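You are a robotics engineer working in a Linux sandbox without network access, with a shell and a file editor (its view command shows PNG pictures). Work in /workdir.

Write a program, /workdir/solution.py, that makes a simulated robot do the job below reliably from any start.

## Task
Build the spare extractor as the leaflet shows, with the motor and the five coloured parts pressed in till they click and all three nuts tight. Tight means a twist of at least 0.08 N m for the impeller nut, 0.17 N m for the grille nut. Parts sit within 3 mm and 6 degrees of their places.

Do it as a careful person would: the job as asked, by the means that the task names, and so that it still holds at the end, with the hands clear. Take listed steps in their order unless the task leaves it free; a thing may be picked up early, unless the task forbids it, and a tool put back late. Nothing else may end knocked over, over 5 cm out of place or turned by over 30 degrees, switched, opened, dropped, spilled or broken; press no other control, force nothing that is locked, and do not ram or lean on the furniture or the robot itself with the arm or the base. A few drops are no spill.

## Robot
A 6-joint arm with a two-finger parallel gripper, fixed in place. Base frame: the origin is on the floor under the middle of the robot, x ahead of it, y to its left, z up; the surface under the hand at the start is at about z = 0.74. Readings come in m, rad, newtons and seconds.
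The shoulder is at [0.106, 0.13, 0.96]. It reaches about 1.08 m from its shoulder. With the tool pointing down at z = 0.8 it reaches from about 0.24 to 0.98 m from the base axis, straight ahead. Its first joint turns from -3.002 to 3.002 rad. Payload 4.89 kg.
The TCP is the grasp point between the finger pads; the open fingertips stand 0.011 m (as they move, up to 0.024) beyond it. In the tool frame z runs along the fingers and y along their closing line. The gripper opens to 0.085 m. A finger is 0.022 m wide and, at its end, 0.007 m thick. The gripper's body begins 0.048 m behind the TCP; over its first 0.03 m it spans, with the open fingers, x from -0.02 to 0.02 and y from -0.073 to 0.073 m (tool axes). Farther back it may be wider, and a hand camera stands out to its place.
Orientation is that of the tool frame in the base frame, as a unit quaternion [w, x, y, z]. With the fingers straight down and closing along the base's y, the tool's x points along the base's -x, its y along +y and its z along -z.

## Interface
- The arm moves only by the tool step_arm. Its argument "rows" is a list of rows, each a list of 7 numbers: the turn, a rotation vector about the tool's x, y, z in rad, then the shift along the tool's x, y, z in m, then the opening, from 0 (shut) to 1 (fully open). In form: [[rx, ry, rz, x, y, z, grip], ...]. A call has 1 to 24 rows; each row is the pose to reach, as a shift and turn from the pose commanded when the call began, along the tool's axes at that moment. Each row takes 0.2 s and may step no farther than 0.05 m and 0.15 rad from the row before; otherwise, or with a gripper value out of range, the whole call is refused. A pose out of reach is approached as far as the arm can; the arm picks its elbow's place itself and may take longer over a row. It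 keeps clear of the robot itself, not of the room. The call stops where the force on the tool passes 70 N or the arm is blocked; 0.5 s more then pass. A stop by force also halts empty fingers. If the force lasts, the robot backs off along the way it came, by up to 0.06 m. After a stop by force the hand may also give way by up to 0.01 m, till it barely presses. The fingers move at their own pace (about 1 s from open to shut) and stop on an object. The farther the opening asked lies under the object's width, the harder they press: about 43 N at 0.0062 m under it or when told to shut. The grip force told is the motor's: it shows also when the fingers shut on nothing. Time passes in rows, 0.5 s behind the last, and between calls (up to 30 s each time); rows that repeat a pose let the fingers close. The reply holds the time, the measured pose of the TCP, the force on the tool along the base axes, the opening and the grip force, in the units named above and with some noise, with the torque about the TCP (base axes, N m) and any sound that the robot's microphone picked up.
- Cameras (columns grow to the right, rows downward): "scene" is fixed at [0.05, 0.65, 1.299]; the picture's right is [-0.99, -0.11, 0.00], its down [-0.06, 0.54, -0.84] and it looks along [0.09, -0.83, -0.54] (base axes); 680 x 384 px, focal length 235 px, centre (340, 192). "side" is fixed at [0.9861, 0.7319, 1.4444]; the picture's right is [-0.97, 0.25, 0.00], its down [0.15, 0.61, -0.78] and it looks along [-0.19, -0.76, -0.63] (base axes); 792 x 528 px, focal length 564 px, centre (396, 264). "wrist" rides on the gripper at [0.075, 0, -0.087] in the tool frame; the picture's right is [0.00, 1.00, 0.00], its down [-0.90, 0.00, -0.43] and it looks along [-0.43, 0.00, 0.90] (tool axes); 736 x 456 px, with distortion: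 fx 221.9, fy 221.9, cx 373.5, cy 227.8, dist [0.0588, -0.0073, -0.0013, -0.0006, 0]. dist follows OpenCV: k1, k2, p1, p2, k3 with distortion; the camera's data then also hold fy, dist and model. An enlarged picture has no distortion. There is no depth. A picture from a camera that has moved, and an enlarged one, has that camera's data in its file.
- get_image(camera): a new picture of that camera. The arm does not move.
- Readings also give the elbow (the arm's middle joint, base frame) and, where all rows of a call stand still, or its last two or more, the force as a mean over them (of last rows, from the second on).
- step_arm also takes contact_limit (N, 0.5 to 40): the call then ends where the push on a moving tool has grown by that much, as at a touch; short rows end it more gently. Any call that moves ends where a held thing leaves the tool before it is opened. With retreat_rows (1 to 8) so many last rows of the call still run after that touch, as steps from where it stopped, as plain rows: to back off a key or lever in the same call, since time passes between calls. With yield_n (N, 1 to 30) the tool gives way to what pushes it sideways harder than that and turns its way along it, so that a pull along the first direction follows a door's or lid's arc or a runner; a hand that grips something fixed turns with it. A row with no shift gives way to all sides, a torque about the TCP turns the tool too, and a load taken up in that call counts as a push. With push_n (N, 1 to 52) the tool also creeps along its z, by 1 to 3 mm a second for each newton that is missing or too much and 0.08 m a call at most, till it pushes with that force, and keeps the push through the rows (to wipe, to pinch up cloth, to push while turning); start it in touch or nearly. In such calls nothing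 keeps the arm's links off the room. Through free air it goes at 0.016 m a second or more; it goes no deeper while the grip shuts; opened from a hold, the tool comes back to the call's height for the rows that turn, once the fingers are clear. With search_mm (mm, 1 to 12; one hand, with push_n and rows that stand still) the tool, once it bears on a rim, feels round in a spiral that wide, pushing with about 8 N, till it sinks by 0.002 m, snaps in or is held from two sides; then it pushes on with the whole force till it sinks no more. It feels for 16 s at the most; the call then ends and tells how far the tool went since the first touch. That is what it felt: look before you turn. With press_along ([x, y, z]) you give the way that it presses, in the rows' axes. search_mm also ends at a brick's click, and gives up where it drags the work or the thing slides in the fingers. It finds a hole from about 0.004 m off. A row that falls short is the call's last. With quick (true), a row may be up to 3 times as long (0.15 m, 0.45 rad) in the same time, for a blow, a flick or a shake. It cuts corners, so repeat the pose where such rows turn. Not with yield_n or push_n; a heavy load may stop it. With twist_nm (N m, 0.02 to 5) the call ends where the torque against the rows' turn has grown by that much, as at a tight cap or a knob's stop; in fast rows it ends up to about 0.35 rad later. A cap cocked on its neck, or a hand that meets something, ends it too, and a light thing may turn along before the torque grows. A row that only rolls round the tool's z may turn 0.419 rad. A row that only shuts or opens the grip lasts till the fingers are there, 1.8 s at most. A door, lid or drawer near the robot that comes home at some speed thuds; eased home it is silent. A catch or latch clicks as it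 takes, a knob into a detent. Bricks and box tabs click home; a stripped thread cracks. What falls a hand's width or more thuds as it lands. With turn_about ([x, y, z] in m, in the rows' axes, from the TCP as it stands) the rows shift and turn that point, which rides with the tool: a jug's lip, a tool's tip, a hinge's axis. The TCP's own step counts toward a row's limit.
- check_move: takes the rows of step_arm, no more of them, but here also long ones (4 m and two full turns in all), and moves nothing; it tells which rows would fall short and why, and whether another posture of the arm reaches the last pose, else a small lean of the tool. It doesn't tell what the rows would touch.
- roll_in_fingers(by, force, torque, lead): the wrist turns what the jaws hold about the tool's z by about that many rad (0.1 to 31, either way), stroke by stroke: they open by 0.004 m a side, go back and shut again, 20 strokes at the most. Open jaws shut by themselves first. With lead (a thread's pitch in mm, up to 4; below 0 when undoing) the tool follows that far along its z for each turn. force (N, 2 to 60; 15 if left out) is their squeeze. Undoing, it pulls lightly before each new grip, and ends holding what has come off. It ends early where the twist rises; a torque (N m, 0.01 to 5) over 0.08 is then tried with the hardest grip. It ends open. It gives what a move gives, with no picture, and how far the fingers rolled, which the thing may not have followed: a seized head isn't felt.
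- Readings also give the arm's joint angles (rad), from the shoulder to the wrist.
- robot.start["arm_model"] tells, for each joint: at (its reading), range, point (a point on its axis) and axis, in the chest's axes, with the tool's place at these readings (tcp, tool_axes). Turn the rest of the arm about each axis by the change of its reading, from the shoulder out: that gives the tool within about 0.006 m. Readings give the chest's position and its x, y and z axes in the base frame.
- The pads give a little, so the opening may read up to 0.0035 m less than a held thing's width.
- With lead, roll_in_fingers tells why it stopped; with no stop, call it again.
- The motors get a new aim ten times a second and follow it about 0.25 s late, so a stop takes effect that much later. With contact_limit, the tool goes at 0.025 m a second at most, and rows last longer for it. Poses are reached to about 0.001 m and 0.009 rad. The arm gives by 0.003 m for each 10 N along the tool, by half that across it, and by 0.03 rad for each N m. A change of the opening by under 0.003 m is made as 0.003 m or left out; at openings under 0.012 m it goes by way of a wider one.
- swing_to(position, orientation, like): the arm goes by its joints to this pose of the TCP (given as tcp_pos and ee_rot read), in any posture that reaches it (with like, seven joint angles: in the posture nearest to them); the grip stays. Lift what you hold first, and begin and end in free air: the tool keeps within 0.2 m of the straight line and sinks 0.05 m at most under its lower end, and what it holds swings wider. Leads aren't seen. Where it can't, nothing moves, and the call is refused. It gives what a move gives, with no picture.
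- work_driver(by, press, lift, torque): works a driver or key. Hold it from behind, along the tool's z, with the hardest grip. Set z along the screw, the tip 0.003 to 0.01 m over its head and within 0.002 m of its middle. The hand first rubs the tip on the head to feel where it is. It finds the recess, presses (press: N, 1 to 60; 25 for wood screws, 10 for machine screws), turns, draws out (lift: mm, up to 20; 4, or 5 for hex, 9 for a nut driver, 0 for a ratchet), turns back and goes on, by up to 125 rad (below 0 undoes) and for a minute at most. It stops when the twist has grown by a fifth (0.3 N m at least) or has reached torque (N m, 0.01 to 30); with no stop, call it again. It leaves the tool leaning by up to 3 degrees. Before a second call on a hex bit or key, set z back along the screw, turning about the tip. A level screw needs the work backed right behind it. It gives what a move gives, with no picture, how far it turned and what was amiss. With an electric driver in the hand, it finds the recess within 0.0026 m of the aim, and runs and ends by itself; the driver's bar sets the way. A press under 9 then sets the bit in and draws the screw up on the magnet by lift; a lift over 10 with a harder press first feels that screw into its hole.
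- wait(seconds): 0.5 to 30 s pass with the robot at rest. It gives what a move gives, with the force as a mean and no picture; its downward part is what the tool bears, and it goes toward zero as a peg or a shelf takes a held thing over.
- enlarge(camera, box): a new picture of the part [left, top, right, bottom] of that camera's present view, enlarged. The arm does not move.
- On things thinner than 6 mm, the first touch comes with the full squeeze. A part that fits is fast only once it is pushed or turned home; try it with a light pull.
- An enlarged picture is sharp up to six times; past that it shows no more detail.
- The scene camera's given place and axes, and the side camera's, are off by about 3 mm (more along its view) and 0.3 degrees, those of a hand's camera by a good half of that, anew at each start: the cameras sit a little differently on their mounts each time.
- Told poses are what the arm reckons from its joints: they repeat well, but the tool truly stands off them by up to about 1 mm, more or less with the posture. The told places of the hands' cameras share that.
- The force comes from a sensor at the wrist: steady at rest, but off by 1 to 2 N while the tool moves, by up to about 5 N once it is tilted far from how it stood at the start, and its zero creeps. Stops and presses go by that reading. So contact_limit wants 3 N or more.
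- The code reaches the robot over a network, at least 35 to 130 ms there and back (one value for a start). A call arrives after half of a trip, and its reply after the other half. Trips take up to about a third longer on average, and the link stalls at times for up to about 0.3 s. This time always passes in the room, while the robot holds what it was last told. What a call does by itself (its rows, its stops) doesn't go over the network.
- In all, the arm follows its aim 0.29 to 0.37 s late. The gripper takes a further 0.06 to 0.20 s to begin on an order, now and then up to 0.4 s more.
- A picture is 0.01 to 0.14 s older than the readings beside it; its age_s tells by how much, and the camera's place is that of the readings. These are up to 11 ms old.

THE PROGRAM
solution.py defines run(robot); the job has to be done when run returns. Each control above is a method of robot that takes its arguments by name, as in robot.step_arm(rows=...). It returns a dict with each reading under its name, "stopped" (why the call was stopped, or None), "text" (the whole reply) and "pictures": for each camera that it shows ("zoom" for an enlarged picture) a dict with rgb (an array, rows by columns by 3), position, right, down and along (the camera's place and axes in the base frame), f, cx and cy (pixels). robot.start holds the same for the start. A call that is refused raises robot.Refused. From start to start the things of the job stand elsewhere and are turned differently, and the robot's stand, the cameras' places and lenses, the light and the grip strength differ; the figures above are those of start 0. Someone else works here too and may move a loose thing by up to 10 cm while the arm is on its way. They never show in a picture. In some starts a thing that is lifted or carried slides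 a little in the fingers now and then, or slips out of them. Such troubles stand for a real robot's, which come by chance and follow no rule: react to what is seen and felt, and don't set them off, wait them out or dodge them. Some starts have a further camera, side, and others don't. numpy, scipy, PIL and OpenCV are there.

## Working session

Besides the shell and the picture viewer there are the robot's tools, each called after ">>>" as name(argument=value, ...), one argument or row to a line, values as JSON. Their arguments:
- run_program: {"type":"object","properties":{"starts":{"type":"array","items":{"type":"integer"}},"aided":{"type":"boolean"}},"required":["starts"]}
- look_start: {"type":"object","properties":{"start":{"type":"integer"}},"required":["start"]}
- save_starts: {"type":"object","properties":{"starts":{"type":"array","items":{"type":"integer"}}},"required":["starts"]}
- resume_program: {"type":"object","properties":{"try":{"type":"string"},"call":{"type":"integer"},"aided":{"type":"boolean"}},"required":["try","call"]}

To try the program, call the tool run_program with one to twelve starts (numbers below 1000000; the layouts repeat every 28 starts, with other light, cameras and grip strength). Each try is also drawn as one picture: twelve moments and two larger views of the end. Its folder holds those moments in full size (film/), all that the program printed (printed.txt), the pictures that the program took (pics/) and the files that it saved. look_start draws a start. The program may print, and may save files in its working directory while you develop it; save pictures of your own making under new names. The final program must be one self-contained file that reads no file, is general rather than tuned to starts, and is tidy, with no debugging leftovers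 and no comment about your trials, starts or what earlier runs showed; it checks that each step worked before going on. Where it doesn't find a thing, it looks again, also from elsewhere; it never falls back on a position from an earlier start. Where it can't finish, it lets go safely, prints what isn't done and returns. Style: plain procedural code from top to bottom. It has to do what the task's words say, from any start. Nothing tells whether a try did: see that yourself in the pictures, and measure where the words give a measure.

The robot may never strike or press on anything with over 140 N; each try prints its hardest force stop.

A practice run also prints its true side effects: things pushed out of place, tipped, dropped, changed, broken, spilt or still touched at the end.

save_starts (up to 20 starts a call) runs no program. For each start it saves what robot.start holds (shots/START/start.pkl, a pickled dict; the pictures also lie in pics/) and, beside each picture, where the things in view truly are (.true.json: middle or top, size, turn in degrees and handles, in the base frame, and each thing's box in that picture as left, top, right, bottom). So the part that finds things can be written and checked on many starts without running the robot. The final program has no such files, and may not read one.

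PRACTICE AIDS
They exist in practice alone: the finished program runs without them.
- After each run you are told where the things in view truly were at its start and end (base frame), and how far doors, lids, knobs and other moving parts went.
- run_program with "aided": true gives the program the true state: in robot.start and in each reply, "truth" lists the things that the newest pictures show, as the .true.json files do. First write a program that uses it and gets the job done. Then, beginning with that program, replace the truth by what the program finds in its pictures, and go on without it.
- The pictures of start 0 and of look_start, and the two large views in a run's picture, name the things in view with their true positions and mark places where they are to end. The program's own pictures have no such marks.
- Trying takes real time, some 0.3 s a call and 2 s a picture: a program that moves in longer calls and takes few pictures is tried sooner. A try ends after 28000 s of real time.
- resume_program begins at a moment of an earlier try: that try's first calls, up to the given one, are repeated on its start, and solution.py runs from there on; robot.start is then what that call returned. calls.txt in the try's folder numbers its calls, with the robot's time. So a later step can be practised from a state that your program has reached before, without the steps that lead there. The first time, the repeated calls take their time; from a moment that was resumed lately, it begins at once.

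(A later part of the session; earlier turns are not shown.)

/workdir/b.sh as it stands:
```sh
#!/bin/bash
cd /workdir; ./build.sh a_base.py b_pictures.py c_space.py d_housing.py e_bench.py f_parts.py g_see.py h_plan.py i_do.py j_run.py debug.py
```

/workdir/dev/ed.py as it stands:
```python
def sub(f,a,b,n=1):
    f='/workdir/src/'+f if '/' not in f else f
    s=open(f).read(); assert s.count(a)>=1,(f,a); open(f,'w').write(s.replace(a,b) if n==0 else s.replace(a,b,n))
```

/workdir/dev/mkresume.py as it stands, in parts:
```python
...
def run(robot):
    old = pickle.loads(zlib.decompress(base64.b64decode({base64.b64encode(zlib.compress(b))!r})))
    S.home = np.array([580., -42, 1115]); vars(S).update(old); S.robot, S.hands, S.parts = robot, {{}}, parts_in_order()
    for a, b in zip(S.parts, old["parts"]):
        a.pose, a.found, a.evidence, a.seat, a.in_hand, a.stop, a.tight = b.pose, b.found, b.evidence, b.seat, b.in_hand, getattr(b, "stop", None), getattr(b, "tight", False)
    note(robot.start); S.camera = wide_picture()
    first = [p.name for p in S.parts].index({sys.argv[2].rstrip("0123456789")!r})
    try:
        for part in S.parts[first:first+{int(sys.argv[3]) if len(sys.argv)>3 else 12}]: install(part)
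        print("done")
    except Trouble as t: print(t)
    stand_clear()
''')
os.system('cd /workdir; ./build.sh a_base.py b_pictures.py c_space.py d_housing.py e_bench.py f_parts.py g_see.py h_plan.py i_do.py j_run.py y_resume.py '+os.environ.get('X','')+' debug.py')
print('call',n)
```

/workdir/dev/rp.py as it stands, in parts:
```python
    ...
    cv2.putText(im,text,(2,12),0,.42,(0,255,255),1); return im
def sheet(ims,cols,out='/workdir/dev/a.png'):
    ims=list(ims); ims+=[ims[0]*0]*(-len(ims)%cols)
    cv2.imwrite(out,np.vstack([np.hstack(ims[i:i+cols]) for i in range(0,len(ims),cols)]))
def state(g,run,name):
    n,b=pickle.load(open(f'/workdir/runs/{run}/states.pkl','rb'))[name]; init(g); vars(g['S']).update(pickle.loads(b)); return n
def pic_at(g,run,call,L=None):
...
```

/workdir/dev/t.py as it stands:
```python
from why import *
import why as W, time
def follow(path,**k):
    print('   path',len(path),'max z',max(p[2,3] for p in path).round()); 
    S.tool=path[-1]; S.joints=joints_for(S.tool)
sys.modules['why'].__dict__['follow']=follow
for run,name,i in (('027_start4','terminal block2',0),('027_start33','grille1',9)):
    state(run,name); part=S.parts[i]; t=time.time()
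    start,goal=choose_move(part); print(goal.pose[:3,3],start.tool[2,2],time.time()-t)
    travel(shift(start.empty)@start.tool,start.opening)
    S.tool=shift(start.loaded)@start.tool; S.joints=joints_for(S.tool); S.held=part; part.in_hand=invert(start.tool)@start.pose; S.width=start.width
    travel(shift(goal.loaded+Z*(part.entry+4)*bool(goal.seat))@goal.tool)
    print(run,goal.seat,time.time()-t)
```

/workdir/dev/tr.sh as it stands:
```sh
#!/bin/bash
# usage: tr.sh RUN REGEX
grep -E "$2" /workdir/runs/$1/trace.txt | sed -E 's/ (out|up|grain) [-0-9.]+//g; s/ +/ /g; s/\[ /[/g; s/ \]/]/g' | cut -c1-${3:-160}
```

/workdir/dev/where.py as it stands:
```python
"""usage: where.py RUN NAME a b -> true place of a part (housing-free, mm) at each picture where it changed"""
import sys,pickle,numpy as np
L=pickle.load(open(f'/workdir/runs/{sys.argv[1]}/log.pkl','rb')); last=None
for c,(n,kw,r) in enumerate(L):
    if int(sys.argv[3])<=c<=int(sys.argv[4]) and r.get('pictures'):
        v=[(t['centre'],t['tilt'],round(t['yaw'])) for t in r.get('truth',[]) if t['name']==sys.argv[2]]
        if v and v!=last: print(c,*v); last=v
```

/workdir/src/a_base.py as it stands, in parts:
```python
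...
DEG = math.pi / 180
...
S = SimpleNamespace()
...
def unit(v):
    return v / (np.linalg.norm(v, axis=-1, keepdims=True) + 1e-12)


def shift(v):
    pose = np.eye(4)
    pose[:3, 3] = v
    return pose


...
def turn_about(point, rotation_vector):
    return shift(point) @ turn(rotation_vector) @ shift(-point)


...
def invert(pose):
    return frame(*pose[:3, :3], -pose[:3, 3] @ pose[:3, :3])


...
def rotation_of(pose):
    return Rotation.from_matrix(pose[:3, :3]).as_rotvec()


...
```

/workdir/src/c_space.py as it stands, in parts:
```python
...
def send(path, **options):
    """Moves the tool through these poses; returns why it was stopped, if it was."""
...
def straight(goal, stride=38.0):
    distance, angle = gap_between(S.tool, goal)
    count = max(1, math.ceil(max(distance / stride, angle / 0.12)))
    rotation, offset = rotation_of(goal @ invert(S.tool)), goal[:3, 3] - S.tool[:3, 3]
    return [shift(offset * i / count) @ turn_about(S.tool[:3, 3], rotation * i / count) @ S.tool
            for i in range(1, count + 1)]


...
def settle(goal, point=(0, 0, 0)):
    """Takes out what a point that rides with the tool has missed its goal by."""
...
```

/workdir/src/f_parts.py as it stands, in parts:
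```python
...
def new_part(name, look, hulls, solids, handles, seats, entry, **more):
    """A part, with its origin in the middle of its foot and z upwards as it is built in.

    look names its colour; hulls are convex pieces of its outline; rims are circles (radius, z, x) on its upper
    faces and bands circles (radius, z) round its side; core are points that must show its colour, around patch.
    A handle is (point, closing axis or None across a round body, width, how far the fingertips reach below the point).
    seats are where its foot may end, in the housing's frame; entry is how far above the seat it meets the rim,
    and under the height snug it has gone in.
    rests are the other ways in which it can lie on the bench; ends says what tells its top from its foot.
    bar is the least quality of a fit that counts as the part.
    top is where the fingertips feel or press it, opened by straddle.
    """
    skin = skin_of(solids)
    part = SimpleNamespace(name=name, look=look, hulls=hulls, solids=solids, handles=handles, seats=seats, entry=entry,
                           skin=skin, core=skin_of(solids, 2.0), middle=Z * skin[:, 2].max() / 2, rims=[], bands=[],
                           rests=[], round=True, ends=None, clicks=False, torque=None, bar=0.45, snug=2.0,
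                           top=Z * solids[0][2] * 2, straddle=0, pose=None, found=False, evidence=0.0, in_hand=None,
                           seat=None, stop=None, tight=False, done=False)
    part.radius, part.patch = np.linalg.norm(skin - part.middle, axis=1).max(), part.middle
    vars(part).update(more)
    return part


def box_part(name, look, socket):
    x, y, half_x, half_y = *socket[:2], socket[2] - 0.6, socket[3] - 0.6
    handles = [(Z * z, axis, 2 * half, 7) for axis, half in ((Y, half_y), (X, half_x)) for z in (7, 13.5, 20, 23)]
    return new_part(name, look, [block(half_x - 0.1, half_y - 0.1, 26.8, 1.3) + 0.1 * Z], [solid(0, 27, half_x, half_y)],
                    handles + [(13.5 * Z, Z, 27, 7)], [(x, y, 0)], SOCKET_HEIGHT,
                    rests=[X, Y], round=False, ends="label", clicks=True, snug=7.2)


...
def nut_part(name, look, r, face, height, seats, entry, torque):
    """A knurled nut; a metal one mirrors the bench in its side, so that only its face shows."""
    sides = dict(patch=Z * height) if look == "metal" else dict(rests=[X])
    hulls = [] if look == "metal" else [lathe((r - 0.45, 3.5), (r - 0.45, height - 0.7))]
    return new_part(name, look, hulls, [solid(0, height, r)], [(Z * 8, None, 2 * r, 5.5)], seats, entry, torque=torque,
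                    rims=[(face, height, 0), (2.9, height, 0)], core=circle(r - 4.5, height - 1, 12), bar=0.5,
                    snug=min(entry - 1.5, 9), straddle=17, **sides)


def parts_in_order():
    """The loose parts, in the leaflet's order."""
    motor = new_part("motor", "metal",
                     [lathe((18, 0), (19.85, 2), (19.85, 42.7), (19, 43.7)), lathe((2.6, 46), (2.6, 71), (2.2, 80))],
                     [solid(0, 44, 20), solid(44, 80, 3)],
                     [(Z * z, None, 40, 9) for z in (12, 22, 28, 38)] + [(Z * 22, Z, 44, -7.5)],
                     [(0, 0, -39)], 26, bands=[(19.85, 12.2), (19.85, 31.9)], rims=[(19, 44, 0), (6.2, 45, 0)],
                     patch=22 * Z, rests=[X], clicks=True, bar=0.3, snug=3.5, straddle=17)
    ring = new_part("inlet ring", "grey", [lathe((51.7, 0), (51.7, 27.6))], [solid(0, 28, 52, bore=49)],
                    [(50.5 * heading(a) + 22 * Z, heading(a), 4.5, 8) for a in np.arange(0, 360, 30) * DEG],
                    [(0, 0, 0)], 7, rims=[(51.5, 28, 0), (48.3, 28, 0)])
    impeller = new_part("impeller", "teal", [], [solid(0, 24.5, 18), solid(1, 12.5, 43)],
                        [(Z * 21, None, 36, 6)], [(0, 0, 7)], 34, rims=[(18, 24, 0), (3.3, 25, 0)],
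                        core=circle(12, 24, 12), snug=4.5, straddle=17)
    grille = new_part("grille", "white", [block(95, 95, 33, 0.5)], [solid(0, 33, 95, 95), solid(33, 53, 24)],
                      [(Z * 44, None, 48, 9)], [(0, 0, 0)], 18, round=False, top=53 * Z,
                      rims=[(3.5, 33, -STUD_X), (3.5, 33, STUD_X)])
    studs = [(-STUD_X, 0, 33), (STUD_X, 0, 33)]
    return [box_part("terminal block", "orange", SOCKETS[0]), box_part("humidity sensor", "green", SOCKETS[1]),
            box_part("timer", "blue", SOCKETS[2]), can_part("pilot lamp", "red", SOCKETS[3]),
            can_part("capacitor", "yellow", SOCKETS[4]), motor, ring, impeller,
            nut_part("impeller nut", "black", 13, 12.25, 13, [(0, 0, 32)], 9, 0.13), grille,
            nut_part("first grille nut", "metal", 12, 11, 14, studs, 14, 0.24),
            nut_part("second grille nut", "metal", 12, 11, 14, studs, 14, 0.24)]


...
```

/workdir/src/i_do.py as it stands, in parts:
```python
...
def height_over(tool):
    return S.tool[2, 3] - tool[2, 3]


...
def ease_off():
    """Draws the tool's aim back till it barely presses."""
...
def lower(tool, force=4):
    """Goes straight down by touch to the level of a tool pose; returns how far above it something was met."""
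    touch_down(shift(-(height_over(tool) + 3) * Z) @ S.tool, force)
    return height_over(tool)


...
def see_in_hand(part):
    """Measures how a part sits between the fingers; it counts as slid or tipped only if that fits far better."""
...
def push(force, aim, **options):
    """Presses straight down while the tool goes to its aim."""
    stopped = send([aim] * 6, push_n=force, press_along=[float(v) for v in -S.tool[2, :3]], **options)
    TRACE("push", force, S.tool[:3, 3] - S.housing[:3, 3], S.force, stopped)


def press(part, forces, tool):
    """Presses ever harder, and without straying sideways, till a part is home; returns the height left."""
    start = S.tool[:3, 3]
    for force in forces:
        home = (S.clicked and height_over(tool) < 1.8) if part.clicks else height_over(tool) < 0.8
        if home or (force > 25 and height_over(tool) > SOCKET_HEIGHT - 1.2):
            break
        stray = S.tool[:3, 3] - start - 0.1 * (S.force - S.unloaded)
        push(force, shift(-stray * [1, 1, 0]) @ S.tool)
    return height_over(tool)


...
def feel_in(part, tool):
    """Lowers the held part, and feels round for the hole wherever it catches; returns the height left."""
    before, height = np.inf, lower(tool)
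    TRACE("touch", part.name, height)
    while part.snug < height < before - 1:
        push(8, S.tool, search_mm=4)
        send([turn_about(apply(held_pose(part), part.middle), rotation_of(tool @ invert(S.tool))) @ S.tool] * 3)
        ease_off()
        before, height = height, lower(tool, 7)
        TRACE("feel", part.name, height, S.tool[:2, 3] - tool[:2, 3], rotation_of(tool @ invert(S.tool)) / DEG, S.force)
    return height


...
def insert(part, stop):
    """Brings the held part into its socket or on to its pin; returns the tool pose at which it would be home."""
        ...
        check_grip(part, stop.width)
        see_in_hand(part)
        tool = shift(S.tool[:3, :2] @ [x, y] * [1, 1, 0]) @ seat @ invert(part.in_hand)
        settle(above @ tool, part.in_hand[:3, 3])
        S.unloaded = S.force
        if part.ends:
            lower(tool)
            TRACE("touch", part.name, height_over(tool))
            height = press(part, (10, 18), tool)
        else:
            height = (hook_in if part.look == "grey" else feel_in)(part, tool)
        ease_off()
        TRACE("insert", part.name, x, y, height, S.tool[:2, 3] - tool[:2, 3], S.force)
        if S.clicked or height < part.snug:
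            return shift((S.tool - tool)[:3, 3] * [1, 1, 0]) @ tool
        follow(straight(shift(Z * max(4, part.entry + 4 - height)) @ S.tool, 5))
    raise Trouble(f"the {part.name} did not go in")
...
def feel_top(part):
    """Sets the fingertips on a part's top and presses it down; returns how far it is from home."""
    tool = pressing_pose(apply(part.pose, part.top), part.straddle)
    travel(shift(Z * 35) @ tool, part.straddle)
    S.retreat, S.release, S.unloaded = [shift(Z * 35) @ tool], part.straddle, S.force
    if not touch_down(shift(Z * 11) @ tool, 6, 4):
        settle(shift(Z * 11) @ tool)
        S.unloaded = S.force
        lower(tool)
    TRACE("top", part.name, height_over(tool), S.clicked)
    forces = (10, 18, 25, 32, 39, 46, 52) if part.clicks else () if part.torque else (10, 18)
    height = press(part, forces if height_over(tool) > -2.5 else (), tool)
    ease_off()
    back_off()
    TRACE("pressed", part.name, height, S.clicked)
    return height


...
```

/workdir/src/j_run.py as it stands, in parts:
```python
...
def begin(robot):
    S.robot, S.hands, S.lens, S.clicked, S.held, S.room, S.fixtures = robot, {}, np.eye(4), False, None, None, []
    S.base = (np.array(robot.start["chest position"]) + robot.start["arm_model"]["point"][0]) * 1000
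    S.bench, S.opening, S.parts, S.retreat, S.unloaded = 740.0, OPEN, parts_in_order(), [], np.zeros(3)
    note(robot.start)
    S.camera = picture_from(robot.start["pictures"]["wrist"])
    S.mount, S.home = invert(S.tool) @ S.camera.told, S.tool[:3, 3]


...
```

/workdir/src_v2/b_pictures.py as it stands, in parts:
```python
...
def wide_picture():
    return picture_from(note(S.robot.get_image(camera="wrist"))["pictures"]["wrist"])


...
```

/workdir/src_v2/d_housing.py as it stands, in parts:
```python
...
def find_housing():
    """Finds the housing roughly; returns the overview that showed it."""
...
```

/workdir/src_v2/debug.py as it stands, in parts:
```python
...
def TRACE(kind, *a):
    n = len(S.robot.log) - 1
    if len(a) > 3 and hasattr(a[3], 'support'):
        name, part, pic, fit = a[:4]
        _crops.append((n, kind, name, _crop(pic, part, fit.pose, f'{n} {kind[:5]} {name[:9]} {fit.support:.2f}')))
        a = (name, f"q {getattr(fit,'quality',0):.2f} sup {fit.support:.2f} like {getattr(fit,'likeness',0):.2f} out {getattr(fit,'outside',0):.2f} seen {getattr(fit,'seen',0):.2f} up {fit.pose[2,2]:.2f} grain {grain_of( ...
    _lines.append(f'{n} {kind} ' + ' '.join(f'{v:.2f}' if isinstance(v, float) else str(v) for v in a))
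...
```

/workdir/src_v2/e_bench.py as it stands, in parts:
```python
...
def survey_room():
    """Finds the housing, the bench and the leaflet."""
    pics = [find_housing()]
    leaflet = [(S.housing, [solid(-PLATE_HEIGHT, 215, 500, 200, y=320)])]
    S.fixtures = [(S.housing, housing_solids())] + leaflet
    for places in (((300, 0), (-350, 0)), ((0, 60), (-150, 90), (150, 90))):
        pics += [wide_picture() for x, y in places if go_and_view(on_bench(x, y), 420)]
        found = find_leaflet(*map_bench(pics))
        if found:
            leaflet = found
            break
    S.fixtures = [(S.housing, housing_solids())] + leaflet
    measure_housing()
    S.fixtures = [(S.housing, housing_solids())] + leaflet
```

```bash
cd /workdir; python3 - <<'E'
import sys; sys.path.insert(0,'/workdir/dev')
from ed import sub
sub('c_space.py','S.home','S.hub')
sub('j_run.py','S.mount, S.home =','S.mount, S.hub =')
sub('e_bench.py','''    pics = [find_housing()]
''','''    pics = [find_housing()]
    S.hub = S.base + 600 * unit((S.housing[:3, 3] - S.base) * [1, 1, 0])
''')
sub('/workdir/dev/rp.py','vars(g[\'S\']).update(pickle.loads(b)); return n','vars(g[\'S\']).update(pickle.loads(b)); S=g["S"]; S.hub = S.base + 600 * g["unit"]((S.housing[:3, 3] - S.base) * [1, 1, 0]); return n')
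sub('/workdir/dev/mkresume.py','S.home = np.array([580., -42, 1115]); vars(S).update(old);','vars(S).update(old); S.hub = S.base + 600 * unit((S.housing[:3, 3] - S.base) * [1, 1, 0]);')
E
cd dev; python3 t.py
```

```text
[ 500.   -460.    740.42] -0.7071067811871028 0.1733872890472412
   path 29 max z 837.0
   path 31 max z 819.0
027_start4 None 0.3386096954345703
[999.8  -60.1  739.12] -0.707106781187103 0.12092161178588867
   path 7 max z 923.0
   path 14 max z 849.0
027_start33 None 0.17431974411010742
```

```bash
cd /workdir; cat > src/z_exp.py <<'E'


def true_height():
    wide_picture()
    T = [v for v in S.robot.truth if v['name'] == 'fan impeller']
    return (round(T[0]['centre'][2] * 1000 - 819), T[0]['tilt']) if T else None

def feel_in(part, tool):
    seat = tool @ part.in_hand
    for how in ("press", "yield", "pushyield", "twist"):
        for x, y in ((0.6, 0), (-0.6, 0), (0, 0.6), (0, -0.6)):
            see_in_hand(part)
            tool = seat @ invert(part.in_hand)
            t = shift([x, y, 0]) @ tool
            settle(shift(Z * 37) @ t, part.in_hand[:3, 3]); S.unloaded = S.force
            H = [lower(t)]
            down = [float(v) for v in -S.tool[2, :3]]
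            if H[-1] > 1.5:
                if how == "press":
                    start = S.tool[:3, 3]
                    for f in (10, 15, 20, 25):
                        if H[-1] < 1.5: break
                        push(f, shift(0.1 * (S.force - S.unloaded) * [1, 1, 0]) @ S.tool); H.append(height_over(t))
                elif how == "yield":
                    for _ in range(2):
                        if H[-1] < 1.5: break
                        send(straight(shift(-(height_over(t) + 2) * Z) @ S.tool, 1.2), yield_n=1, contact_limit=14); H.append(height_over(t))
                elif how == "pushyield":
                    for f in (10, 15):
                        if H[-1] < 1.5: break
                        send([S.tool] * 12, push_n=f, press_along=down, yield_n=1); H.append(height_over(t))
                else:
                    for f in (10, 15):
                        if H[-1] < 1.5: break
                        send([turn_about(seat[:3, 3], Z * a) @ S.tool for a in (0.14, 0.28, 0.14, 0, -0.14, -0.28, -0.14, 0, 0.14, 0.28, 0.14, 0)], push_n=f, press_along=down); H.append(height_over(t))
            F = S.force - S.unloaded
            ease_off()
            TRACE("EXP", how, x, y, np.array(H), S.tool[:2, 3] - tool[:2, 3], rotation_of(tool @ invert(S.tool)) / DEG, F, true_height())
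            follow(straight(shift(Z * (38 - height_over(t))) @ S.tool, 5))
    raise SystemError("end")
E
python3 dev/mkresume.py 027_start2; X=z_exp.py python3 dev/mkresume.py 027_start2 impeller0 1
```

```text
{'terminal block0': 42, 'terminal block1': 72, 'terminal block2': 96, 'humidity sensor0': 138, 'humidity sensor1': 159, 'timer0': 192, 'timer1': 212, 'timer2': 227, 'timer3': 251, 'timer4': 274, 'pilot lamp0': 313, 'pilot lamp1': 334, 'pilot lamp2': 358, 'capacitor0': 392, 'capacitor1': 418, 'capacitor2': 445, 'motor0': 480, 'motor1': 504, 'inlet ring0': 544, 'inlet ring1': 668, 'inlet ring2': 679, 'inlet ring3': 697, 'impeller0': 732, 'impeller1': 818, 'impeller2': 890, 'impeller nut0': 996, 'grille0': 1048, 'first grille nut0': 1077, 'second grille nut0': 1118}
1857 /workdir/solution.py
call 732
```

>>> resume_program(
  try="027_start2",
  call=732,
  aided=true,
)

```text
start 2: the program ran to its end; ended at 1538 s after 195 calls; force stops 2, the hardest at 70 N; side effects: fn wheel is still touched; picture: runs/028_start2/film.png
truly, at the start (base frame, m): inlet ring middle [0.478, -0.535, 0.754], turned -140.0 degrees; fan impeller middle [0.669, -0.35, 0.752], turned 80.0 degrees; fan grille middle [1.029, -0.021, 0.766], turned -63.0 degrees; timer module middle [0.639, -0.173, 0.751], turned -109.0 degrees; humidity sensor middle [0.541, -0.437, 0.749], turned 132.0 degrees; terminal block middle [0.58, -0.285, 0.748], turned 88.0 degrees; motor capacitor middle [0.73, -0.112, 0.75], turned -94.0 degrees; pilot lamp middle [0.868, 0.078, 0.747], turned -138.0 degrees; fan motor middle [0.578, -0.132, 0.76], turned 124.0 degrees; impeller nut middle [0.864, -0.105, 0.746], turned -65.0 degrees; grille nut middle [0.659, -0.08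, 0.747], turned -14.0 degrees; grille nut middle [0.747, -0.037, 0.747], turned -97.0 degrees
truly, at the end (base frame, m): inlet ring middle [0.799, -0.234, 0.813], turned -133.0 degrees; fan impeller middle [0.797, -0.232, 0.861], turned 109.0 degrees; fan grille middle [1.029, -0.021, 0.766], turned -63.0 degrees; timer module middle [0.796, -0.137, 0.813], turned 45.0 degrees; humidity sensor middle [0.701, -0.232, 0.812], turned 45.0 degrees; terminal block middle [0.895, -0.239, 0.812], turned -135.0 degrees; motor capacitor middle [0.799, -0.33, 0.813], turned 114.0 degrees; pilot lamp middle [0.746, -0.18, 0.813], turned -147.0 degrees; fan motor middle [0.799, -0.233, 0.8], turned 102.0 degrees; impeller nut middle [0.864, -0.105, 0.746], turned -65.0 degrees; grille nut middle [0.659, -0.08, 0.747], turned -14.0 degrees; grille nut middle [0.747, -0.037, 0.747], turned -97.0 degrees; extractor fan leaflet middle [0.895, -0.468, 0.873], turned -130.0 degrees
               ~~~~~~~^^^^^^
  File "solution.py", line 1714, in install
    (build_in if goal.seat else set_down)(part, goal)
    ~~~~~~~~~~~~~~~~~~~~~~~~~~~~~~~~~~~~~^^^^^^^^^^^^
  File "solution.py", line 1603, in build_in
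    stop.tool = insert(part, stop)
                ~~~~~~^^^^^^^^^^^^
  File "solution.py", line 1575, in insert
    height = (hook_in if part.look == "grey" else feel_in)(part, tool)
  File "solution.py", line 1805, in feel_in
    raise SystemError("end")
SystemError: end

calls 196 pictures 39 robot time 1538.1 cpu 3
```

```bash
cd /workdir; dev/tr.sh 028_start2 "EXP|TROUBLE" 170
```

```text
38 EXP press 0.60 0 [23.7 23.6 23.5 20.6 2.2] [-0.24 -0.5] [-0.22 0.12 -0.04] [-2. 0.4 16.9] (6, 3)
54 EXP press -0.60 0 [30.65 30.55 29.95 27.45 27.35] [-0.97 -0.78] [-0.09 0.21 -0.05] [-2.6 1.2 24.] (31, 3)
69 EXP press 0 0.60 [29.18 29.18 29.18 29.18 29.08] [0.15 -0.24] [0.41 0.68 -0.06] [-2.5 2.1 24.5] (31, 3)
81 EXP press 0 -0.60 [27.29 27.19 27.19 27.19 27.19] [-0.2 -0.62] [0.19 0.57 -0.06] [-3. 2.4 26.6] (31, 2)
88 EXP yield 0.60 0 [29.2 29.2 27.4] [0.96 -0.24] [0.58 0.42 0.07] [-0.1 -0.7 1.6] (32, 1)
98 EXP yield -0.60 0 [29.52 29.42 29.42] [0.03 0.73] [0.29 0.39 0.07] [-0.6 0.2 2.3] (34, 0)
105 EXP yield 0 0.60 [29.65 29.65 29.65] [0.42 0.28] [-0.09 -0.01 0.07] [0.9 0. 2.1] (34, 2)
112 EXP yield 0 -0.60 [27.89 27.39 27.39] [0.43 -1.02] [0.42 1.11 0.07] [0.4 -0.5 1.6] (32, 1)
122 EXP pushyield 0.60 0 [27.55 27.55 27.45] [1.7 -0.61] [-0.35 -0.34 0.1] [0.6 -1.3 15.3] (32, 3)
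135 EXP pushyield -0.60 0 [29.52 29.52 29.52] [0.58 -0.63] [-0.06 0.46 0.07] [-1.2 -0.9 14.2] (32, 3)
145 EXP pushyield 0 0.60 [29.65 29.65 29.65] [-1. 0.77] [0.06 0.15 0.09] [2.5 0.6 15.4] (34, 3)
154 EXP pushyield 0 -0.60 [29.76 29.76 29.76] [-0.14 -0.6] [0.22 0.46 -0.03] [0. -0.1 15.6] (34, 3)
164 EXP twist 0.60 0 [29.8 27.7 27.7] [1.95 -0.46] [-0.02 0.26 -0.13] [-0.6 -0.3 13.6] (32, 4)
175 EXP twist -0.60 0 [29.8 29.6 27.7] [1.05 -1.49] [-0.18 0.27 -0.13] [0.8 -1.9 15.5] (32, 4)
186 EXP twist 0 0.60 [29.83 29.73 29.83] [-0.16 0.18] [-0.07 0.09 -0.03] [-0.1 0.8 16.2] (34, 4)
194 EXP twist 0 -0.60 [29.85 29.75 27.75] [1.36 -1.12] [0.13 0.41 -1.1] [0. -0.1 1.9] (32, 4)
```

```bash
cd /workdir; python3 - <<'E'
import sys; sys.path.insert(0,'/workdir/dev')
from ed import sub
sub('i_do.py','''    """Lowers the held part, and feels round for the hole wherever it catches; returns the height left."""
    before, height = np.inf, lower(tool)
    TRACE("touch", part.name, height)
    while part.snug < height < before - 1:
        push(8, S.tool, search_mm=4)
''','''    """Lowers the held part and feels round for the hole wherever it catches; returns the height left.

    Only a part that is well in and binds is pushed harder.
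    """
    height, stalls = lower(tool), 0
    TRACE("touch", part.name, height)
    while height > part.snug and stalls < (3 if height < part.entry - 14 else 1):
        push(8 + 7 * stalls, S.tool, search_mm=4)
''')
sub('i_do.py','''        before, height = height, lower(tool, 7)
''','''        before, height = height, lower(tool, 7)
        stalls += height > before - 1.5
''')
sub('i_do.py','''    forces = (10, 18, 25, 32, 39, 46, 52) if part.clicks else () if part.torque else (10, 18)
    height = press(part, forces if height_over(tool) > -2.5 else (), tool)
''','''    height = press(part, part.force if height_over(tool) > -2.5 else 0, tool)
''')
sub('i_do.py','def press(part, forces, tool):','def press(part, most, tool):')
sub('i_do.py','''    for force in forces:
        home =''','''    for force in (10, 18, 25, 32, 39, 46, 52):
        home =''')
sub('i_do.py','if home or (force > 25','if home or force > most or (force > 25')
sub('i_do.py','press(part, (10, 18), tool)','press(part, 18, tool)')
sub('f_parts.py','    top is where the fingertips feel or press it, opened by straddle.','    top is where the fingertips, opened by straddle, feel it and press it with this force at most.')
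sub('f_parts.py','straddle=0, pose=None','straddle=0, force=18, pose=None')
sub('f_parts.py','clicks=True, snug=7.2','clicks=True, snug=7.2, force=52',0)
sub('f_parts.py','snug=3.5, straddle=17','snug=3.5, straddle=17, force=52')
sub('f_parts.py','snug=4.5, straddle=17','snug=4.5, straddle=17, force=32')
sub('f_parts.py','straddle=17, **sides','straddle=17, force=0, **sides')
E
dev/tr.sh 027_start2 "^(1[0-9][0-9]|2[0-7][0-9]) (move|TROUBLE|setdown|letter|HEARD)" 150 | sed -n 5,40p; python3 dev/where.py 027_start2 'timer module' 190 300; dev/tr.sh 027_start36 "^(2[0-9][0-9]) (move|TROUBLE|setdown|grip|hover|HEARD)" 150;  python3 dev/where.py 027_start36 'timer module' 190 330
```

```text
162 move humidity sensor 1.40 -1.00 18.00 32.00 (68, -70, 0) [0. 0. 32.] [0. 0. 32.]
191 HEARD : snap
197 letter timer 0.03 1.00
197 move timer 1.40 -1.00 36.00 50.00 None [0. 0. 32.] [0. 0. 32.]
210 setdown timer -0.16
215 move timer 1.40 -0.71 36.00 50.00 None [0. 0. 32.] [0. 0. 32.]
227 TROUBLE the arm was stopped: stopped in row 12: the held thing left the tool; the commanded pose is now the measured one
230 letter timer 0.99 1.00
233 letter timer 0.91 1.00
233 move timer 1.40 -0.71 22.00 36.00 None [0. 0. 36.] [0. 0. 32.]
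249 setdown timer -0.16
254 move timer 1.40 -0.71 22.00 36.00 None [0. 0. 40.] [0. 0. 32.]
272 setdown timer -0.05
277 letter timer 0.07 1.00
277 move timer 1.40 -1.00 36.00 50.00 (-66, -70, 0) [0. 0. 32.] [0. 0. 32.]
194 ([0.639, -0.173, 0.751], 90, -109)
206 ([0.521, -0.281, 0.783], 90, -79)
214 ([0.52, -0.281, 0.751], 90, -79)
229 ([0.519, -0.354, 0.753], 180, -67)
246 ([0.5, -0.36, 0.791], 90, 59)
253 ([0.5, -0.36, 0.758], 90, 53)
269 ([0.5, -0.341, 0.785], 0, 53)
276 ([0.5, -0.342, 0.753], 0, 53)
290 ([0.797, -0.137, 0.857], 1, 45)
293 ([0.797, -0.137, 0.833], 1, 45)
216 HEARD : snap
224 move timer 1.40 -0.71 36.00 50.00 None [0. 0. 32.] [0. 0. 32.]
227 hover timer q 0.71 sup 0.71 like 1.00 seen 1.00 err [0.05 0.2 -0.26] [-0.56 -0.08 -0.]
233 grip timer 29.20 36.00 [1. 0. -1.8]
233 TROUBLE the timer is not between the fingers
245 move timer 1.40 -1.00 27 41 None [0. 0. 32.] [0. 0. 32.]
247 hover timer q 0.99 sup 0.99 like 1.00 seen 1.00 err [-0.33 -0.27 -0.5] [-0.22 -0.51 0.]
253 grip timer 26.90 27 [-0.8 -0.5 0.1]
262 setdown timer -0.09
267 move timer 1.40 -0.71 36.00 50.00 None [0. 0. 32.] [0. 0. 32.]
272 hover timer q 0.70 sup 0.70 like 1.00 seen 1.00 err [0.13 -0.11 -0.27] [-0.71 0.24 -0.]
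278 grip timer 36.00 36.00 [1.1 -0.4 -1.7]
288 setdown timer -0.29
293 move timer 1.40 -1.00 22.00 36.00 (-66, -70, 0) [0. 0. 32.] [0. 0. 32.]
297 hover timer q 0.91 sup 0.99 like 0.93 seen 1.00 err [-0.41 0.2 -1.05] [0.16 -0.04 0.]
195 ([0.615, -0.355, 0.751], 90, -71)
237 ([0.694, -0.313, 0.751], 90, -72)
256 ([0.6, -0.42, 0.783], 90, -72)
266 ([0.6, -0.42, 0.751], 90, -72)
282 ([0.6, -0.42, 0.786], 0, -12)
292 ([0.6, -0.421, 0.753], 0, -12)
306 ([0.831, -0.032, 0.858], 1, 45)
309 ([0.832, -0.031, 0.833], 1, 45)
```

```bash
cd /workdir; ./b.sh
```

```text
1805 /workdir/solution.py
```

>>> run_program(
  starts=[60,61,63,65,66,67,68,69,70,71],
  aided=true,
)

```text
start 60: the program ran to its end; ended at 1718 s after 714 calls; force stops 0; side effects: none; picture: runs/029_start60/film.png
truly, at the start (base frame, m): inlet ring middle [0.686, -0.673, 0.754], turned -27.0 degrees; fan impeller middle [0.754, -0.399, 0.752], turned 113.0 degrees; fan grille middle [1.063, -0.076, 0.766], turned -133.0 degrees; timer module middle [0.647, -0.185, 0.751], turned 89.0 degrees; humidity sensor middle [0.612, -0.398, 0.749], turned 108.0 degrees; terminal block middle [0.55, -0.456, 0.748], turned -37.0 degrees; motor capacitor middle [0.865, 0.042, 0.75], turned 116.0 degrees; pilot lamp middle [1.019, 0.09, 0.747], turned 103.0 degrees; fan motor middle [0.551, -0.322, 0.76], turned 125.0 degrees; impeller nut middle [0.53, -0.575, 0.746], turned -78.0 degrees; grille nut middle [0.723, -0.175, 0.747], turned 144.0 degrees; grille nut middle [0.974, 0.058, 0.747], turned 147.0 degrees
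truly, at the end (base frame, m): inlet ring middle [0.835, -0.269, 0.813], turned -16.0 degrees; fan impeller middle [0.835, -0.267, 0.819], turned 87.0 degrees; fan grille middle [0.835, -0.269, 0.825], turned -135.0 degrees; timer module middle [0.832, -0.173, 0.813], turned -135.0 degrees; humidity sensor middle [0.737, -0.267, 0.813], turned 46.0 degrees; terminal block middle [0.93, -0.275, 0.812], turned 45.0 degrees; motor capacitor middle [0.834, -0.365, 0.813], turned -173.0 degrees; pilot lamp middle [0.781, -0.216, 0.813], turned 128.0 degrees; fan motor middle [0.834, -0.269, 0.8], turned 92.0 degrees; impeller nut middle [0.834, -0.269, 0.838], turned -45.0 degrees; grille nut middle [0.781, -0.323, 0.839], turned 131.0 degrees; grille nut middle [0.888, -0.215, 0.839], turned 133.0 degrees; extractor fan leaflet middle [1.007, -0.483, 0.873], turned -127.0 degrees
The extractor is built.
calls 715 pictures 130 robot time 1718.0 cpu 35

start 61: the program ran to its end; ended at 1848 s after 756 calls; force stops 0; side effects: none; picture: runs/029_start61/film.png
truly, at the start (base frame, m): inlet ring middle [0.581, -0.565, 0.754], turned -112.0 degrees; fan impeller middle [0.706, -0.633, 0.752], turned -144.0 degrees; fan grille middle [1.117, -0.158, 0.766], turned -44.0 degrees; timer module middle [0.599, -0.404, 0.751], turned 13.0 degrees; humidity sensor middle [0.624, -0.455, 0.749], turned -146.0 degrees; terminal block middle [0.666, -0.379, 0.748], turned 124.0 degrees; motor capacitor middle [0.962, -0.047, 0.75], turned 15.0 degrees; pilot lamp middle [0.862, 0.001, 0.747], turned 45.0 degrees; fan motor middle [0.76, -0.441, 0.76], turned -75.0 degrees; impeller nut middle [0.572, -0.347, 0.746], turned 5.0 degrees; grille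 nut middle [0.829, -0.133, 0.747], turned 73.0 degrees; grille nut middle [0.669, -0.502, 0.747], turned -46.0 degrees
truly, at the end (base frame, m): inlet ring middle [0.87, -0.303, 0.813], turned -87.0 degrees; fan impeller middle [0.869, -0.305, 0.819], turned -117.0 degrees; fan grille middle [0.87, -0.304, 0.825], turned 45.0 degrees; timer module middle [0.867, -0.208, 0.813], turned 45.0 degrees; humidity sensor middle [0.772, -0.303, 0.812], turned 44.0 degrees; terminal block middle [0.966, -0.31, 0.812], turned 45.0 degrees; motor capacitor middle [0.87, -0.4, 0.813], turned 111.0 degrees; pilot lamp middle [0.817, -0.251, 0.813], turned 115.0 degrees; fan motor middle [0.87, -0.304, 0.8], turned 116.0 degrees; impeller nut middle [0.87, -0.304, 0.838], turned 27.0 degrees; grille nut middle [0.816, -0.358, 0.839], turned 37.0 degrees; grille nut middle [0.923, -0.25, 0.839], turned -14.0 degrees; extractor fan leaflet middle [1.059, -0.567, 0.873], turned -141.0 degrees
the arm was stopped: stopped in row 3: the held thing left the tool; the commanded pose is now the measured one
the grille has moved
The extractor is built.
calls 757 pictures 143 robot time 1847.5 cpu 37

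start 63: the program ran to its end; ended at 1690 s after 683 calls; force stops 0; side effects: none; picture: runs/029_start63/film.png
truly, at the start (base frame, m): inlet ring middle [0.773, -0.342, 0.754], turned -134.0 degrees; fan impeller middle [0.798, -0.116, 0.752], turned -168.0 degrees; fan grille middle [0.826, 0.448, 0.766], turned -148.0 degrees; timer module middle [0.615, -0.288, 0.751], turned -66.0 degrees; humidity sensor middle [0.711, -0.037, 0.749], turned -33.0 degrees; terminal block middle [0.623, -0.125, 0.748], turned -57.0 degrees; motor capacitor middle [0.584, 0.449, 0.75], turned -95.0 degrees; pilot lamp middle [0.629, 0.363, 0.747], turned 175.0 degrees; fan motor middle [0.633, 0.056, 0.76], turned 85.0 degrees; impeller nut middle [0.649, 0.239, 0.746], turned 145.0 degrees; grille nut middle [0.617, 0.309, 0.747], turned -106.0 degrees; grille nut middle [0.655, 0.564, 0.747], turned 43.0 degrees
truly, at the end (base frame, m): inlet ring middle [0.78, 0.15, 0.813], turned -104.0 degrees; fan impeller middle [0.778, 0.15, 0.819], turned -147.0 degrees; fan grille middle [0.78, 0.151, 0.825], turned -90.0 degrees; timer module middle [0.71, 0.216, 0.812], turned 90.0 degrees; humidity sensor middle [0.71, 0.082, 0.813], turned 90.0 degrees; terminal block middle [0.852, 0.214, 0.813], turned 90.0 degrees; motor capacitor middle [0.848, 0.082, 0.813], turned 125.0 degrees; pilot lamp middle [0.705, 0.15, 0.813], turned -101.0 degrees; fan motor middle [0.78, 0.15, 0.8], turned 115.0 degrees; impeller nut middle [0.78, 0.15, 0.838], turned 146.0 degrees; grille nut middle [0.78, 0.226, 0.839], turned -125.0 degrees; grille nut middle [0.78, 0.074, 0.839], turned -15.0 degrees; extractor fan leaflet middle [1.088, 0.13, 0.873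], turned -92.0 degrees
The extractor is built.
calls 684 pictures 139 robot time 1690.1 cpu 39

start 65: the program ran to its end; ended at 1917 s after 829 calls; force stops 1, the hardest at 70 N; side effects: none; picture: runs/029_start65/film.png
truly, at the start (base frame, m): inlet ring middle [0.471, -0.432, 0.754], turned -41.0 degrees; fan impeller middle [0.801, -0.343, 0.752], turned -89.0 degrees; fan grille middle [1.087, 0.066, 0.766], turned -9.0 degrees; timer module middle [0.603, -0.408, 0.751], turned -8.0 degrees; humidity sensor middle [0.557, -0.347, 0.749], turned 78.0 degrees; terminal block middle [0.826, -0.521, 0.748], turned 94.0 degrees; motor capacitor middle [0.833, 0.055, 0.75], turned 107.0 degrees; pilot lamp middle [0.727, -0.067, 0.747], turned 131.0 degrees; fan motor middle [0.958, -0.244, 0.76], turned 115.0 degrees; impeller nut middle [0.785, -0.016, 0.746], turned -93.0 degrees; grille nut middle [0.778, -0.088, 0.747], turned -95.0 degrees; grille nut middle [0.687, -0.155, 0.747], turned -160.0 degrees
truly, at the end (base frame, m): inlet ring middle [0.869, -0.163, 0.813], turned 4.0 degrees; fan impeller middle [0.87, -0.164, 0.819], turned -82.0 degrees; fan grille middle [0.87, -0.163, 0.825], turned 45.0 degrees; timer module middle [0.867, -0.067, 0.813], turned 45.0 degrees; humidity sensor middle [0.772, -0.161, 0.812], turned 46.0 degrees; terminal block middle [0.966, -0.169, 0.813], turned -135.0 degrees; motor capacitor middle [0.87, -0.259, 0.812], turned 92.0 degrees; pilot lamp middle [0.817, -0.11, 0.813], turned 92.0 degrees; fan motor middle [0.87, -0.163, 0.8], turned 123.0 degrees; impeller nut middle [0.87, -0.163, 0.838], turned -107.0 degrees; grille nut middle [0.923, -0.109, 0.839], turned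 115.0 degrees; grille nut middle [0.816, -0.217, 0.839], turned 178.0 degrees; extractor fan leaflet middle [1.09, -0.373, 0.873], turned -127.0 degrees
the arm was stopped: stopped in row 5: the held thing left the tool; the commanded pose is now the measured one
The extractor is built.
calls 830 pictures 163 robot time 1917.1 cpu 57

start 66: the program ran to its end; ended at 1810 s after 739 calls; force stops 0; side effects: none; picture: runs/029_start66/film.png
truly, at the start (base frame, m): inlet ring middle [0.703, -0.23, 0.754], turned -35.0 degrees; fan impeller middle [0.611, 0.025, 0.752], turned -106.0 degrees; fan grille middle [0.591, 0.601, 0.766], turned -87.0 degrees; timer module middle [0.636, -0.085, 0.751], turned -56.0 degrees; humidity sensor middle [0.348, -0.059, 0.749], turned 144.0 degrees; terminal block middle [0.342, 0.062, 0.748], turned -57.0 degrees; motor capacitor middle [0.57, 0.429, 0.75], turned 16.0 degrees; pilot lamp middle [0.422, 0.598, 0.747], turned -70.0 degrees; fan motor middle [0.494, 0.034, 0.76], turned -151.0 degrees; impeller nut middle [0.404, 0.486, 0.746], turned 42.0 degrees; grille nut middle [0.682, 0.235, 0.747], turned 171.0 degrees; grille nut middle [0.419, 0.027, 0.747], turned -38.0 degrees
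truly, at the end (base frame, m): inlet ring middle [0.53, 0.201, 0.813], turned -2.0 degrees; fan impeller middle [0.53, 0.199, 0.819], turned -82.0 degrees; fan grille middle [0.53, 0.201, 0.825], turned -90.0 degrees; timer module middle [0.46, 0.266, 0.812], turned -90.0 degrees; humidity sensor middle [0.46, 0.132, 0.812], turned 90.0 degrees; terminal block middle [0.602, 0.264, 0.813], turned -90.0 degrees; motor capacitor middle [0.598, 0.132, 0.813], turned 154.0 degrees; pilot lamp middle [0.455, 0.2, 0.813], turned 135.0 degrees; impeller nut middle [0.53, 0.2, 0.838], turned 14.0 degrees; grille nut middle [0.53, 0.276, 0.839], turned 166.0 degrees; grille nut middle [0.53, 0.124, 0.839], turned -45.0 degrees; extractor fan leaflet middle [0.855, 0.294, 0.873], turned -100.0 degrees
the arm was stopped: stopped in row 19: the held thing left the tool; the commanded pose is now the measured one
the arm was stopped: stopped in row 9: the held thing left the tool; the commanded pose is now the measured one
the arm was stopped: stopped in row 16: the held thing left the tool; the commanded pose is now the measured one
The extractor is built.
calls 740 pictures 152 robot time 1810.3 cpu 45

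start 67: the program ran to its end; ended at 1808 s after 721 calls; force stops 0; side effects: none; picture: runs/029_start67/film.png
truly, at the start (base frame, m): inlet ring middle [0.594, -0.422, 0.754], turned 48.0 degrees; fan impeller middle [0.756, -0.396, 0.752], turned -150.0 degrees; fan grille middle [1.095, 0.107, 0.766], turned 13.0 degrees; timer module middle [0.516, -0.167, 0.751], turned 146.0 degrees; humidity sensor middle [0.679, -0.097, 0.749], turned 143.0 degrees; terminal block middle [0.453, -0.232, 0.748], turned -34.0 degrees; motor capacitor middle [0.675, -0.026, 0.75], turned -97.0 degrees; pilot lamp middle [0.883, -0.002, 0.747], turned 129.0 degrees; fan motor middle [0.614, -0.284, 0.76], turned -166.0 degrees; impeller nut middle [0.697, -0.223, 0.746], turned -55.0 degrees; grille nut middle [0.903, 0.053, 0.747], turned -157.0 degrees; grille nut middle [0.736, -0.049, 0.747], turned 46.0 degrees
truly, at the end (base frame, m): inlet ring middle [0.835, -0.127, 0.813], turned 78.0 degrees; fan impeller middle [0.833, -0.129, 0.819], turned -123.0 degrees; fan grille middle [0.834, -0.127, 0.825], turned -135.0 degrees; timer module middle [0.832, -0.031, 0.812], turned -135.0 degrees; humidity sensor middle [0.737, -0.126, 0.813], turned 45.0 degrees; terminal block middle [0.931, -0.133, 0.812], turned -135.0 degrees; motor capacitor middle [0.834, -0.224, 0.813], turned 89.0 degrees; pilot lamp middle [0.781, -0.074, 0.813], turned 116.0 degrees; fan motor middle [0.834, -0.127, 0.8], turned -161.0 degrees; impeller nut middle [0.834, -0.127, 0.838], turned -41.0 degrees; grille nut middle [0.888, -0.074, 0.839], turned 176.0 degrees; grille nut middle [0.781, -0.181, 0.839], turned 47.0 degrees; extractor fan leaflet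 middle [1.087, -0.261, 0.873], turned -134.0 degrees
the motor has moved
The extractor is built.
calls 722 pictures 143 robot time 1808.2 cpu 39

start 68: the program ran to its end; ended at 1289 s after 625 calls; force stops 0; side effects: fn can on the floor; picture: runs/029_start68/film.png
truly, at the start (base frame, m): inlet ring middle [0.707, -0.585, 0.754], turned -32.0 degrees; fan impeller middle [0.49, -0.492, 0.752], turned -57.0 degrees; fan grille middle [1.053, -0.079, 0.766], turned -40.0 degrees; timer module middle [0.763, -0.058, 0.751], turned -60.0 degrees; humidity sensor middle [0.69, -0.404, 0.749], turned 66.0 degrees; terminal block middle [0.653, -0.483, 0.748], turned 101.0 degrees; motor capacitor middle [0.927, -0.016, 0.75], turned -151.0 degrees; pilot lamp middle [0.865, -0.055, 0.747], turned 42.0 degrees; fan motor middle [0.758, -0.143, 0.76], turned 54.0 degrees; impeller nut middle [0.72, -0.341, 0.746], turned 88.0 degrees; grille nut middle [0.701, -0.229, 0.747], turned 82.0 degrees; grille nut middle [0.854, 0.014, 0.747], turned 22.0 degrees
truly, at the end (base frame, m): inlet ring middle [0.707, -0.585, 0.754], turned -32.0 degrees; fan impeller middle [0.49, -0.492, 0.752], turned -57.0 degrees; fan grille middle [1.053, -0.079, 0.766], turned -40.0 degrees; timer module middle [0.867, -0.137, 0.813], turned 45.0 degrees; humidity sensor middle [0.772, -0.232, 0.813], turned -135.0 degrees; terminal block middle [0.966, -0.239, 0.812], turned -135.0 degrees; motor capacitor middle [-0.422, 0.988, 0.01], turned 14.0 degrees; pilot lamp middle [0.817, -0.18, 0.813], turned -132.0 degrees; fan motor middle [0.758, -0.143, 0.76], turned 54.0 degrees; impeller nut middle [0.72, -0.341, 0.746], turned 88.0 degrees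; grille nut middle [0.701, -0.229, 0.747], turned 82.0 degrees; grille nut middle [0.854, 0.014, 0.747], turned 22.0 degrees
the terminal block is not between the fingers
the arm was stopped: stopped in row 20: the held thing left the tool; the commanded pose is now the measured one
the capacitor was not found
the capacitor was not found
the capacitor was not found
the capacitor was not found
the capacitor was not found
the capacitor was not found
the capacitor was not found
the capacitor could not be built in
Not done: capacitor, motor, inlet ring, impeller, impeller nut, grille, first grille nut, second grille nut
calls 626 pictures 205 robot time 1288.5 cpu 54

start 69: the program ran to its end; ended at 1777 s after 755 calls; force stops 0; side effects: none; picture: runs/029_start69/film.png
truly, at the start (base frame, m): inlet ring middle [0.085, -0.652, 0.754], turned 153.0 degrees; fan impeller middle [0.309, -0.755, 0.752], turned 29.0 degrees; fan grille middle [0.738, -0.717, 0.766], turned -177.0 degrees; timer module middle [0.205, -0.869, 0.751], turned -50.0 degrees; humidity sensor middle [0.196, -0.544, 0.749], turned -123.0 degrees; terminal block middle [0.318, -0.65, 0.748], turned 47.0 degrees; motor capacitor middle [0.542, -0.607, 0.75], turned 87.0 degrees; pilot lamp middle [0.56, -0.526, 0.747], turned 120.0 degrees; fan motor middle [0.198, -0.785, 0.76], turned -12.0 degrees; impeller nut middle [0.247, -0.576, 0.746], turned -169.0 degrees; grille nut middle [0.387, -0.604, 0.747], turned -155.0 degrees; grille nut middle [0.745, -0.559, 0.747], turned 145.0 degrees
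truly, at the end (base frame, m): inlet ring middle [0.501, -0.73, 0.813], turned -161.0 degrees; fan impeller middle [0.501, -0.729, 0.819], turned 39.0 degrees; fan grille middle [0.499, -0.729, 0.825], turned -180.0 degrees; timer module middle [0.566, -0.66, 0.813], turned 0.0 degrees; humidity sensor middle [0.432, -0.66, 0.813], turned 0.0 degrees; terminal block middle [0.564, -0.802, 0.813], turned 180.0 degrees; motor capacitor middle [0.432, -0.798, 0.812], turned 167.0 degrees; pilot lamp middle [0.5, -0.655, 0.813], turned 72.0 degrees; fan motor middle [0.5, -0.73, 0.8], turned 80.0 degrees; impeller nut middle [0.5, -0.73, 0.838], turned -144.0 degrees; grille nut middle [0.424, -0.73, 0.839], turned -171.0 degrees; grille nut middle [0.576, -0.73, 0.839], turned 120.0 degrees; extractor fan leaflet middle [0.441, -1.012, 0.873], turned 177.0 degrees
row 1 steps farther than a row can; nothing moved
The extractor is built.
calls 755 pictures 145 robot time 1777.3 cpu 42

start 70: the program ran to its end; ended at 1846 s after 743 calls; force stops 0; side effects: none; picture: runs/029_start70/film.png
truly, at the start (base frame, m): inlet ring middle [0.487, -0.512, 0.754], turned 178.0 degrees; fan impeller middle [0.737, -0.569, 0.752], turned 157.0 degrees; fan grille middle [1.124, -0.053, 0.766], turned 63.0 degrees; timer module middle [0.528, -0.359, 0.751], turned -152.0 degrees; humidity sensor middle [0.641, -0.346, 0.749], turned -13.0 degrees; terminal block middle [0.696, -0.398, 0.748], turned -158.0 degrees; motor capacitor middle [0.91, -0.137, 0.75], turned 36.0 degrees; pilot lamp middle [0.804, -0.164, 0.747], turned 34.0 degrees; fan motor middle [0.707, -0.271, 0.76], turned -139.0 degrees; impeller nut middle [0.78, -0.214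, 0.746], turned 94.0 degrees; grille nut middle [0.611, -0.296, 0.747], turned -39.0 degrees; grille nut middle [0.736, -0.155, 0.747], turned 157.0 degrees
truly, at the end (base frame, m): inlet ring middle [0.835, -0.339, 0.813], turned -164.0 degrees; fan impeller middle [0.834, -0.339, 0.819], turned 165.0 degrees; fan grille middle [0.834, -0.34, 0.825], turned -135.0 degrees; timer module middle [0.832, -0.243, 0.813], turned 45.0 degrees; humidity sensor middle [0.737, -0.338, 0.813], turned -135.0 degrees; terminal block middle [0.931, -0.345, 0.812], turned -135.0 degrees; motor capacitor middle [0.834, -0.435, 0.813], turned 121.0 degrees; pilot lamp middle [0.781, -0.286, 0.813], turned 126.0 degrees; fan motor middle [0.834, -0.339, 0.8], turned 100.0 degrees; impeller nut middle [0.834, -0.339, 0.838], turned 91.0 degrees; grille nut middle [0.888, -0.286, 0.839], turned -20.0 degrees; grille nut middle [0.781, -0.393, 0.839], turned 125.0 degrees; extractor fan leaflet middle [1.085, -0.492, 0.873], turned -147.0 degrees
the arm was stopped: stopped in row 8: the held thing left the tool; the commanded pose is now the measured one
The extractor is built.
calls 744 pictures 142 robot time 1846.1 cpu 39

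start 71: the program ran to its end; ended at 1885 s after 731 calls; force stops 0; side effects: none; picture: runs/029_start71/film.png
truly, at the start (base frame, m): inlet ring middle [0.718, -0.446, 0.754], turned 118.0 degrees; fan impeller middle [0.869, -0.175, 0.752], turned 89.0 degrees; fan grille middle [0.717, 0.248, 0.766], turned -106.0 degrees; humidity sensor middle [0.711, -0.165, 0.749], turned -58.0 degrees; terminal block middle [0.596, -0.387, 0.748], turned -111.0 degrees; motor capacitor middle [0.604, 0.083, 0.75], turned -37.0 degrees; pilot lamp middle [0.524, 0.158, 0.747], turned 120.0 degrees; fan motor middle [0.716, -0.268, 0.76], turned -24.0 degrees; impeller nut middle [0.516, 0.081, 0.746], turned 86.0 degrees; grille nut middle [0.553, -0.157, 0.747], turned 99.0 degrees; grille nut middle [0.604, 0.003, 0.747], turned 134.0 degrees
truly, at the end (base frame, m): inlet ring middle [0.73, 0.001, 0.813], turned 141.0 degrees; fan impeller middle [0.73, 0.002, 0.819], turned 96.0 degrees; fan grille middle [0.731, 0.0, 0.825], turned -90.0 degrees; humidity sensor middle [0.66, -0.068, 0.813], turned -90.0 degrees; terminal block middle [0.802, 0.064, 0.813], turned 90.0 degrees; motor capacitor middle [0.798, -0.068, 0.813], turned 100.0 degrees; pilot lamp middle [0.655, 0.0, 0.813], turned -130.0 degrees; fan motor middle [0.73, 0.0, 0.8], turned 126.0 degrees; impeller nut middle [0.73, 0.0, 0.838], turned -96.0 degrees; grille nut middle [0.73, -0.076, 0.839], turned 86.0 degrees; grille nut middle [0.73, 0.076, 0.839], turned 129.0 degrees; extractor fan leaflet middle [1.063, -0.035, 0.873], turned -94.0 degrees
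The extractor is built.
calls 732 pictures 143 robot time 1885.2 cpu 41
```

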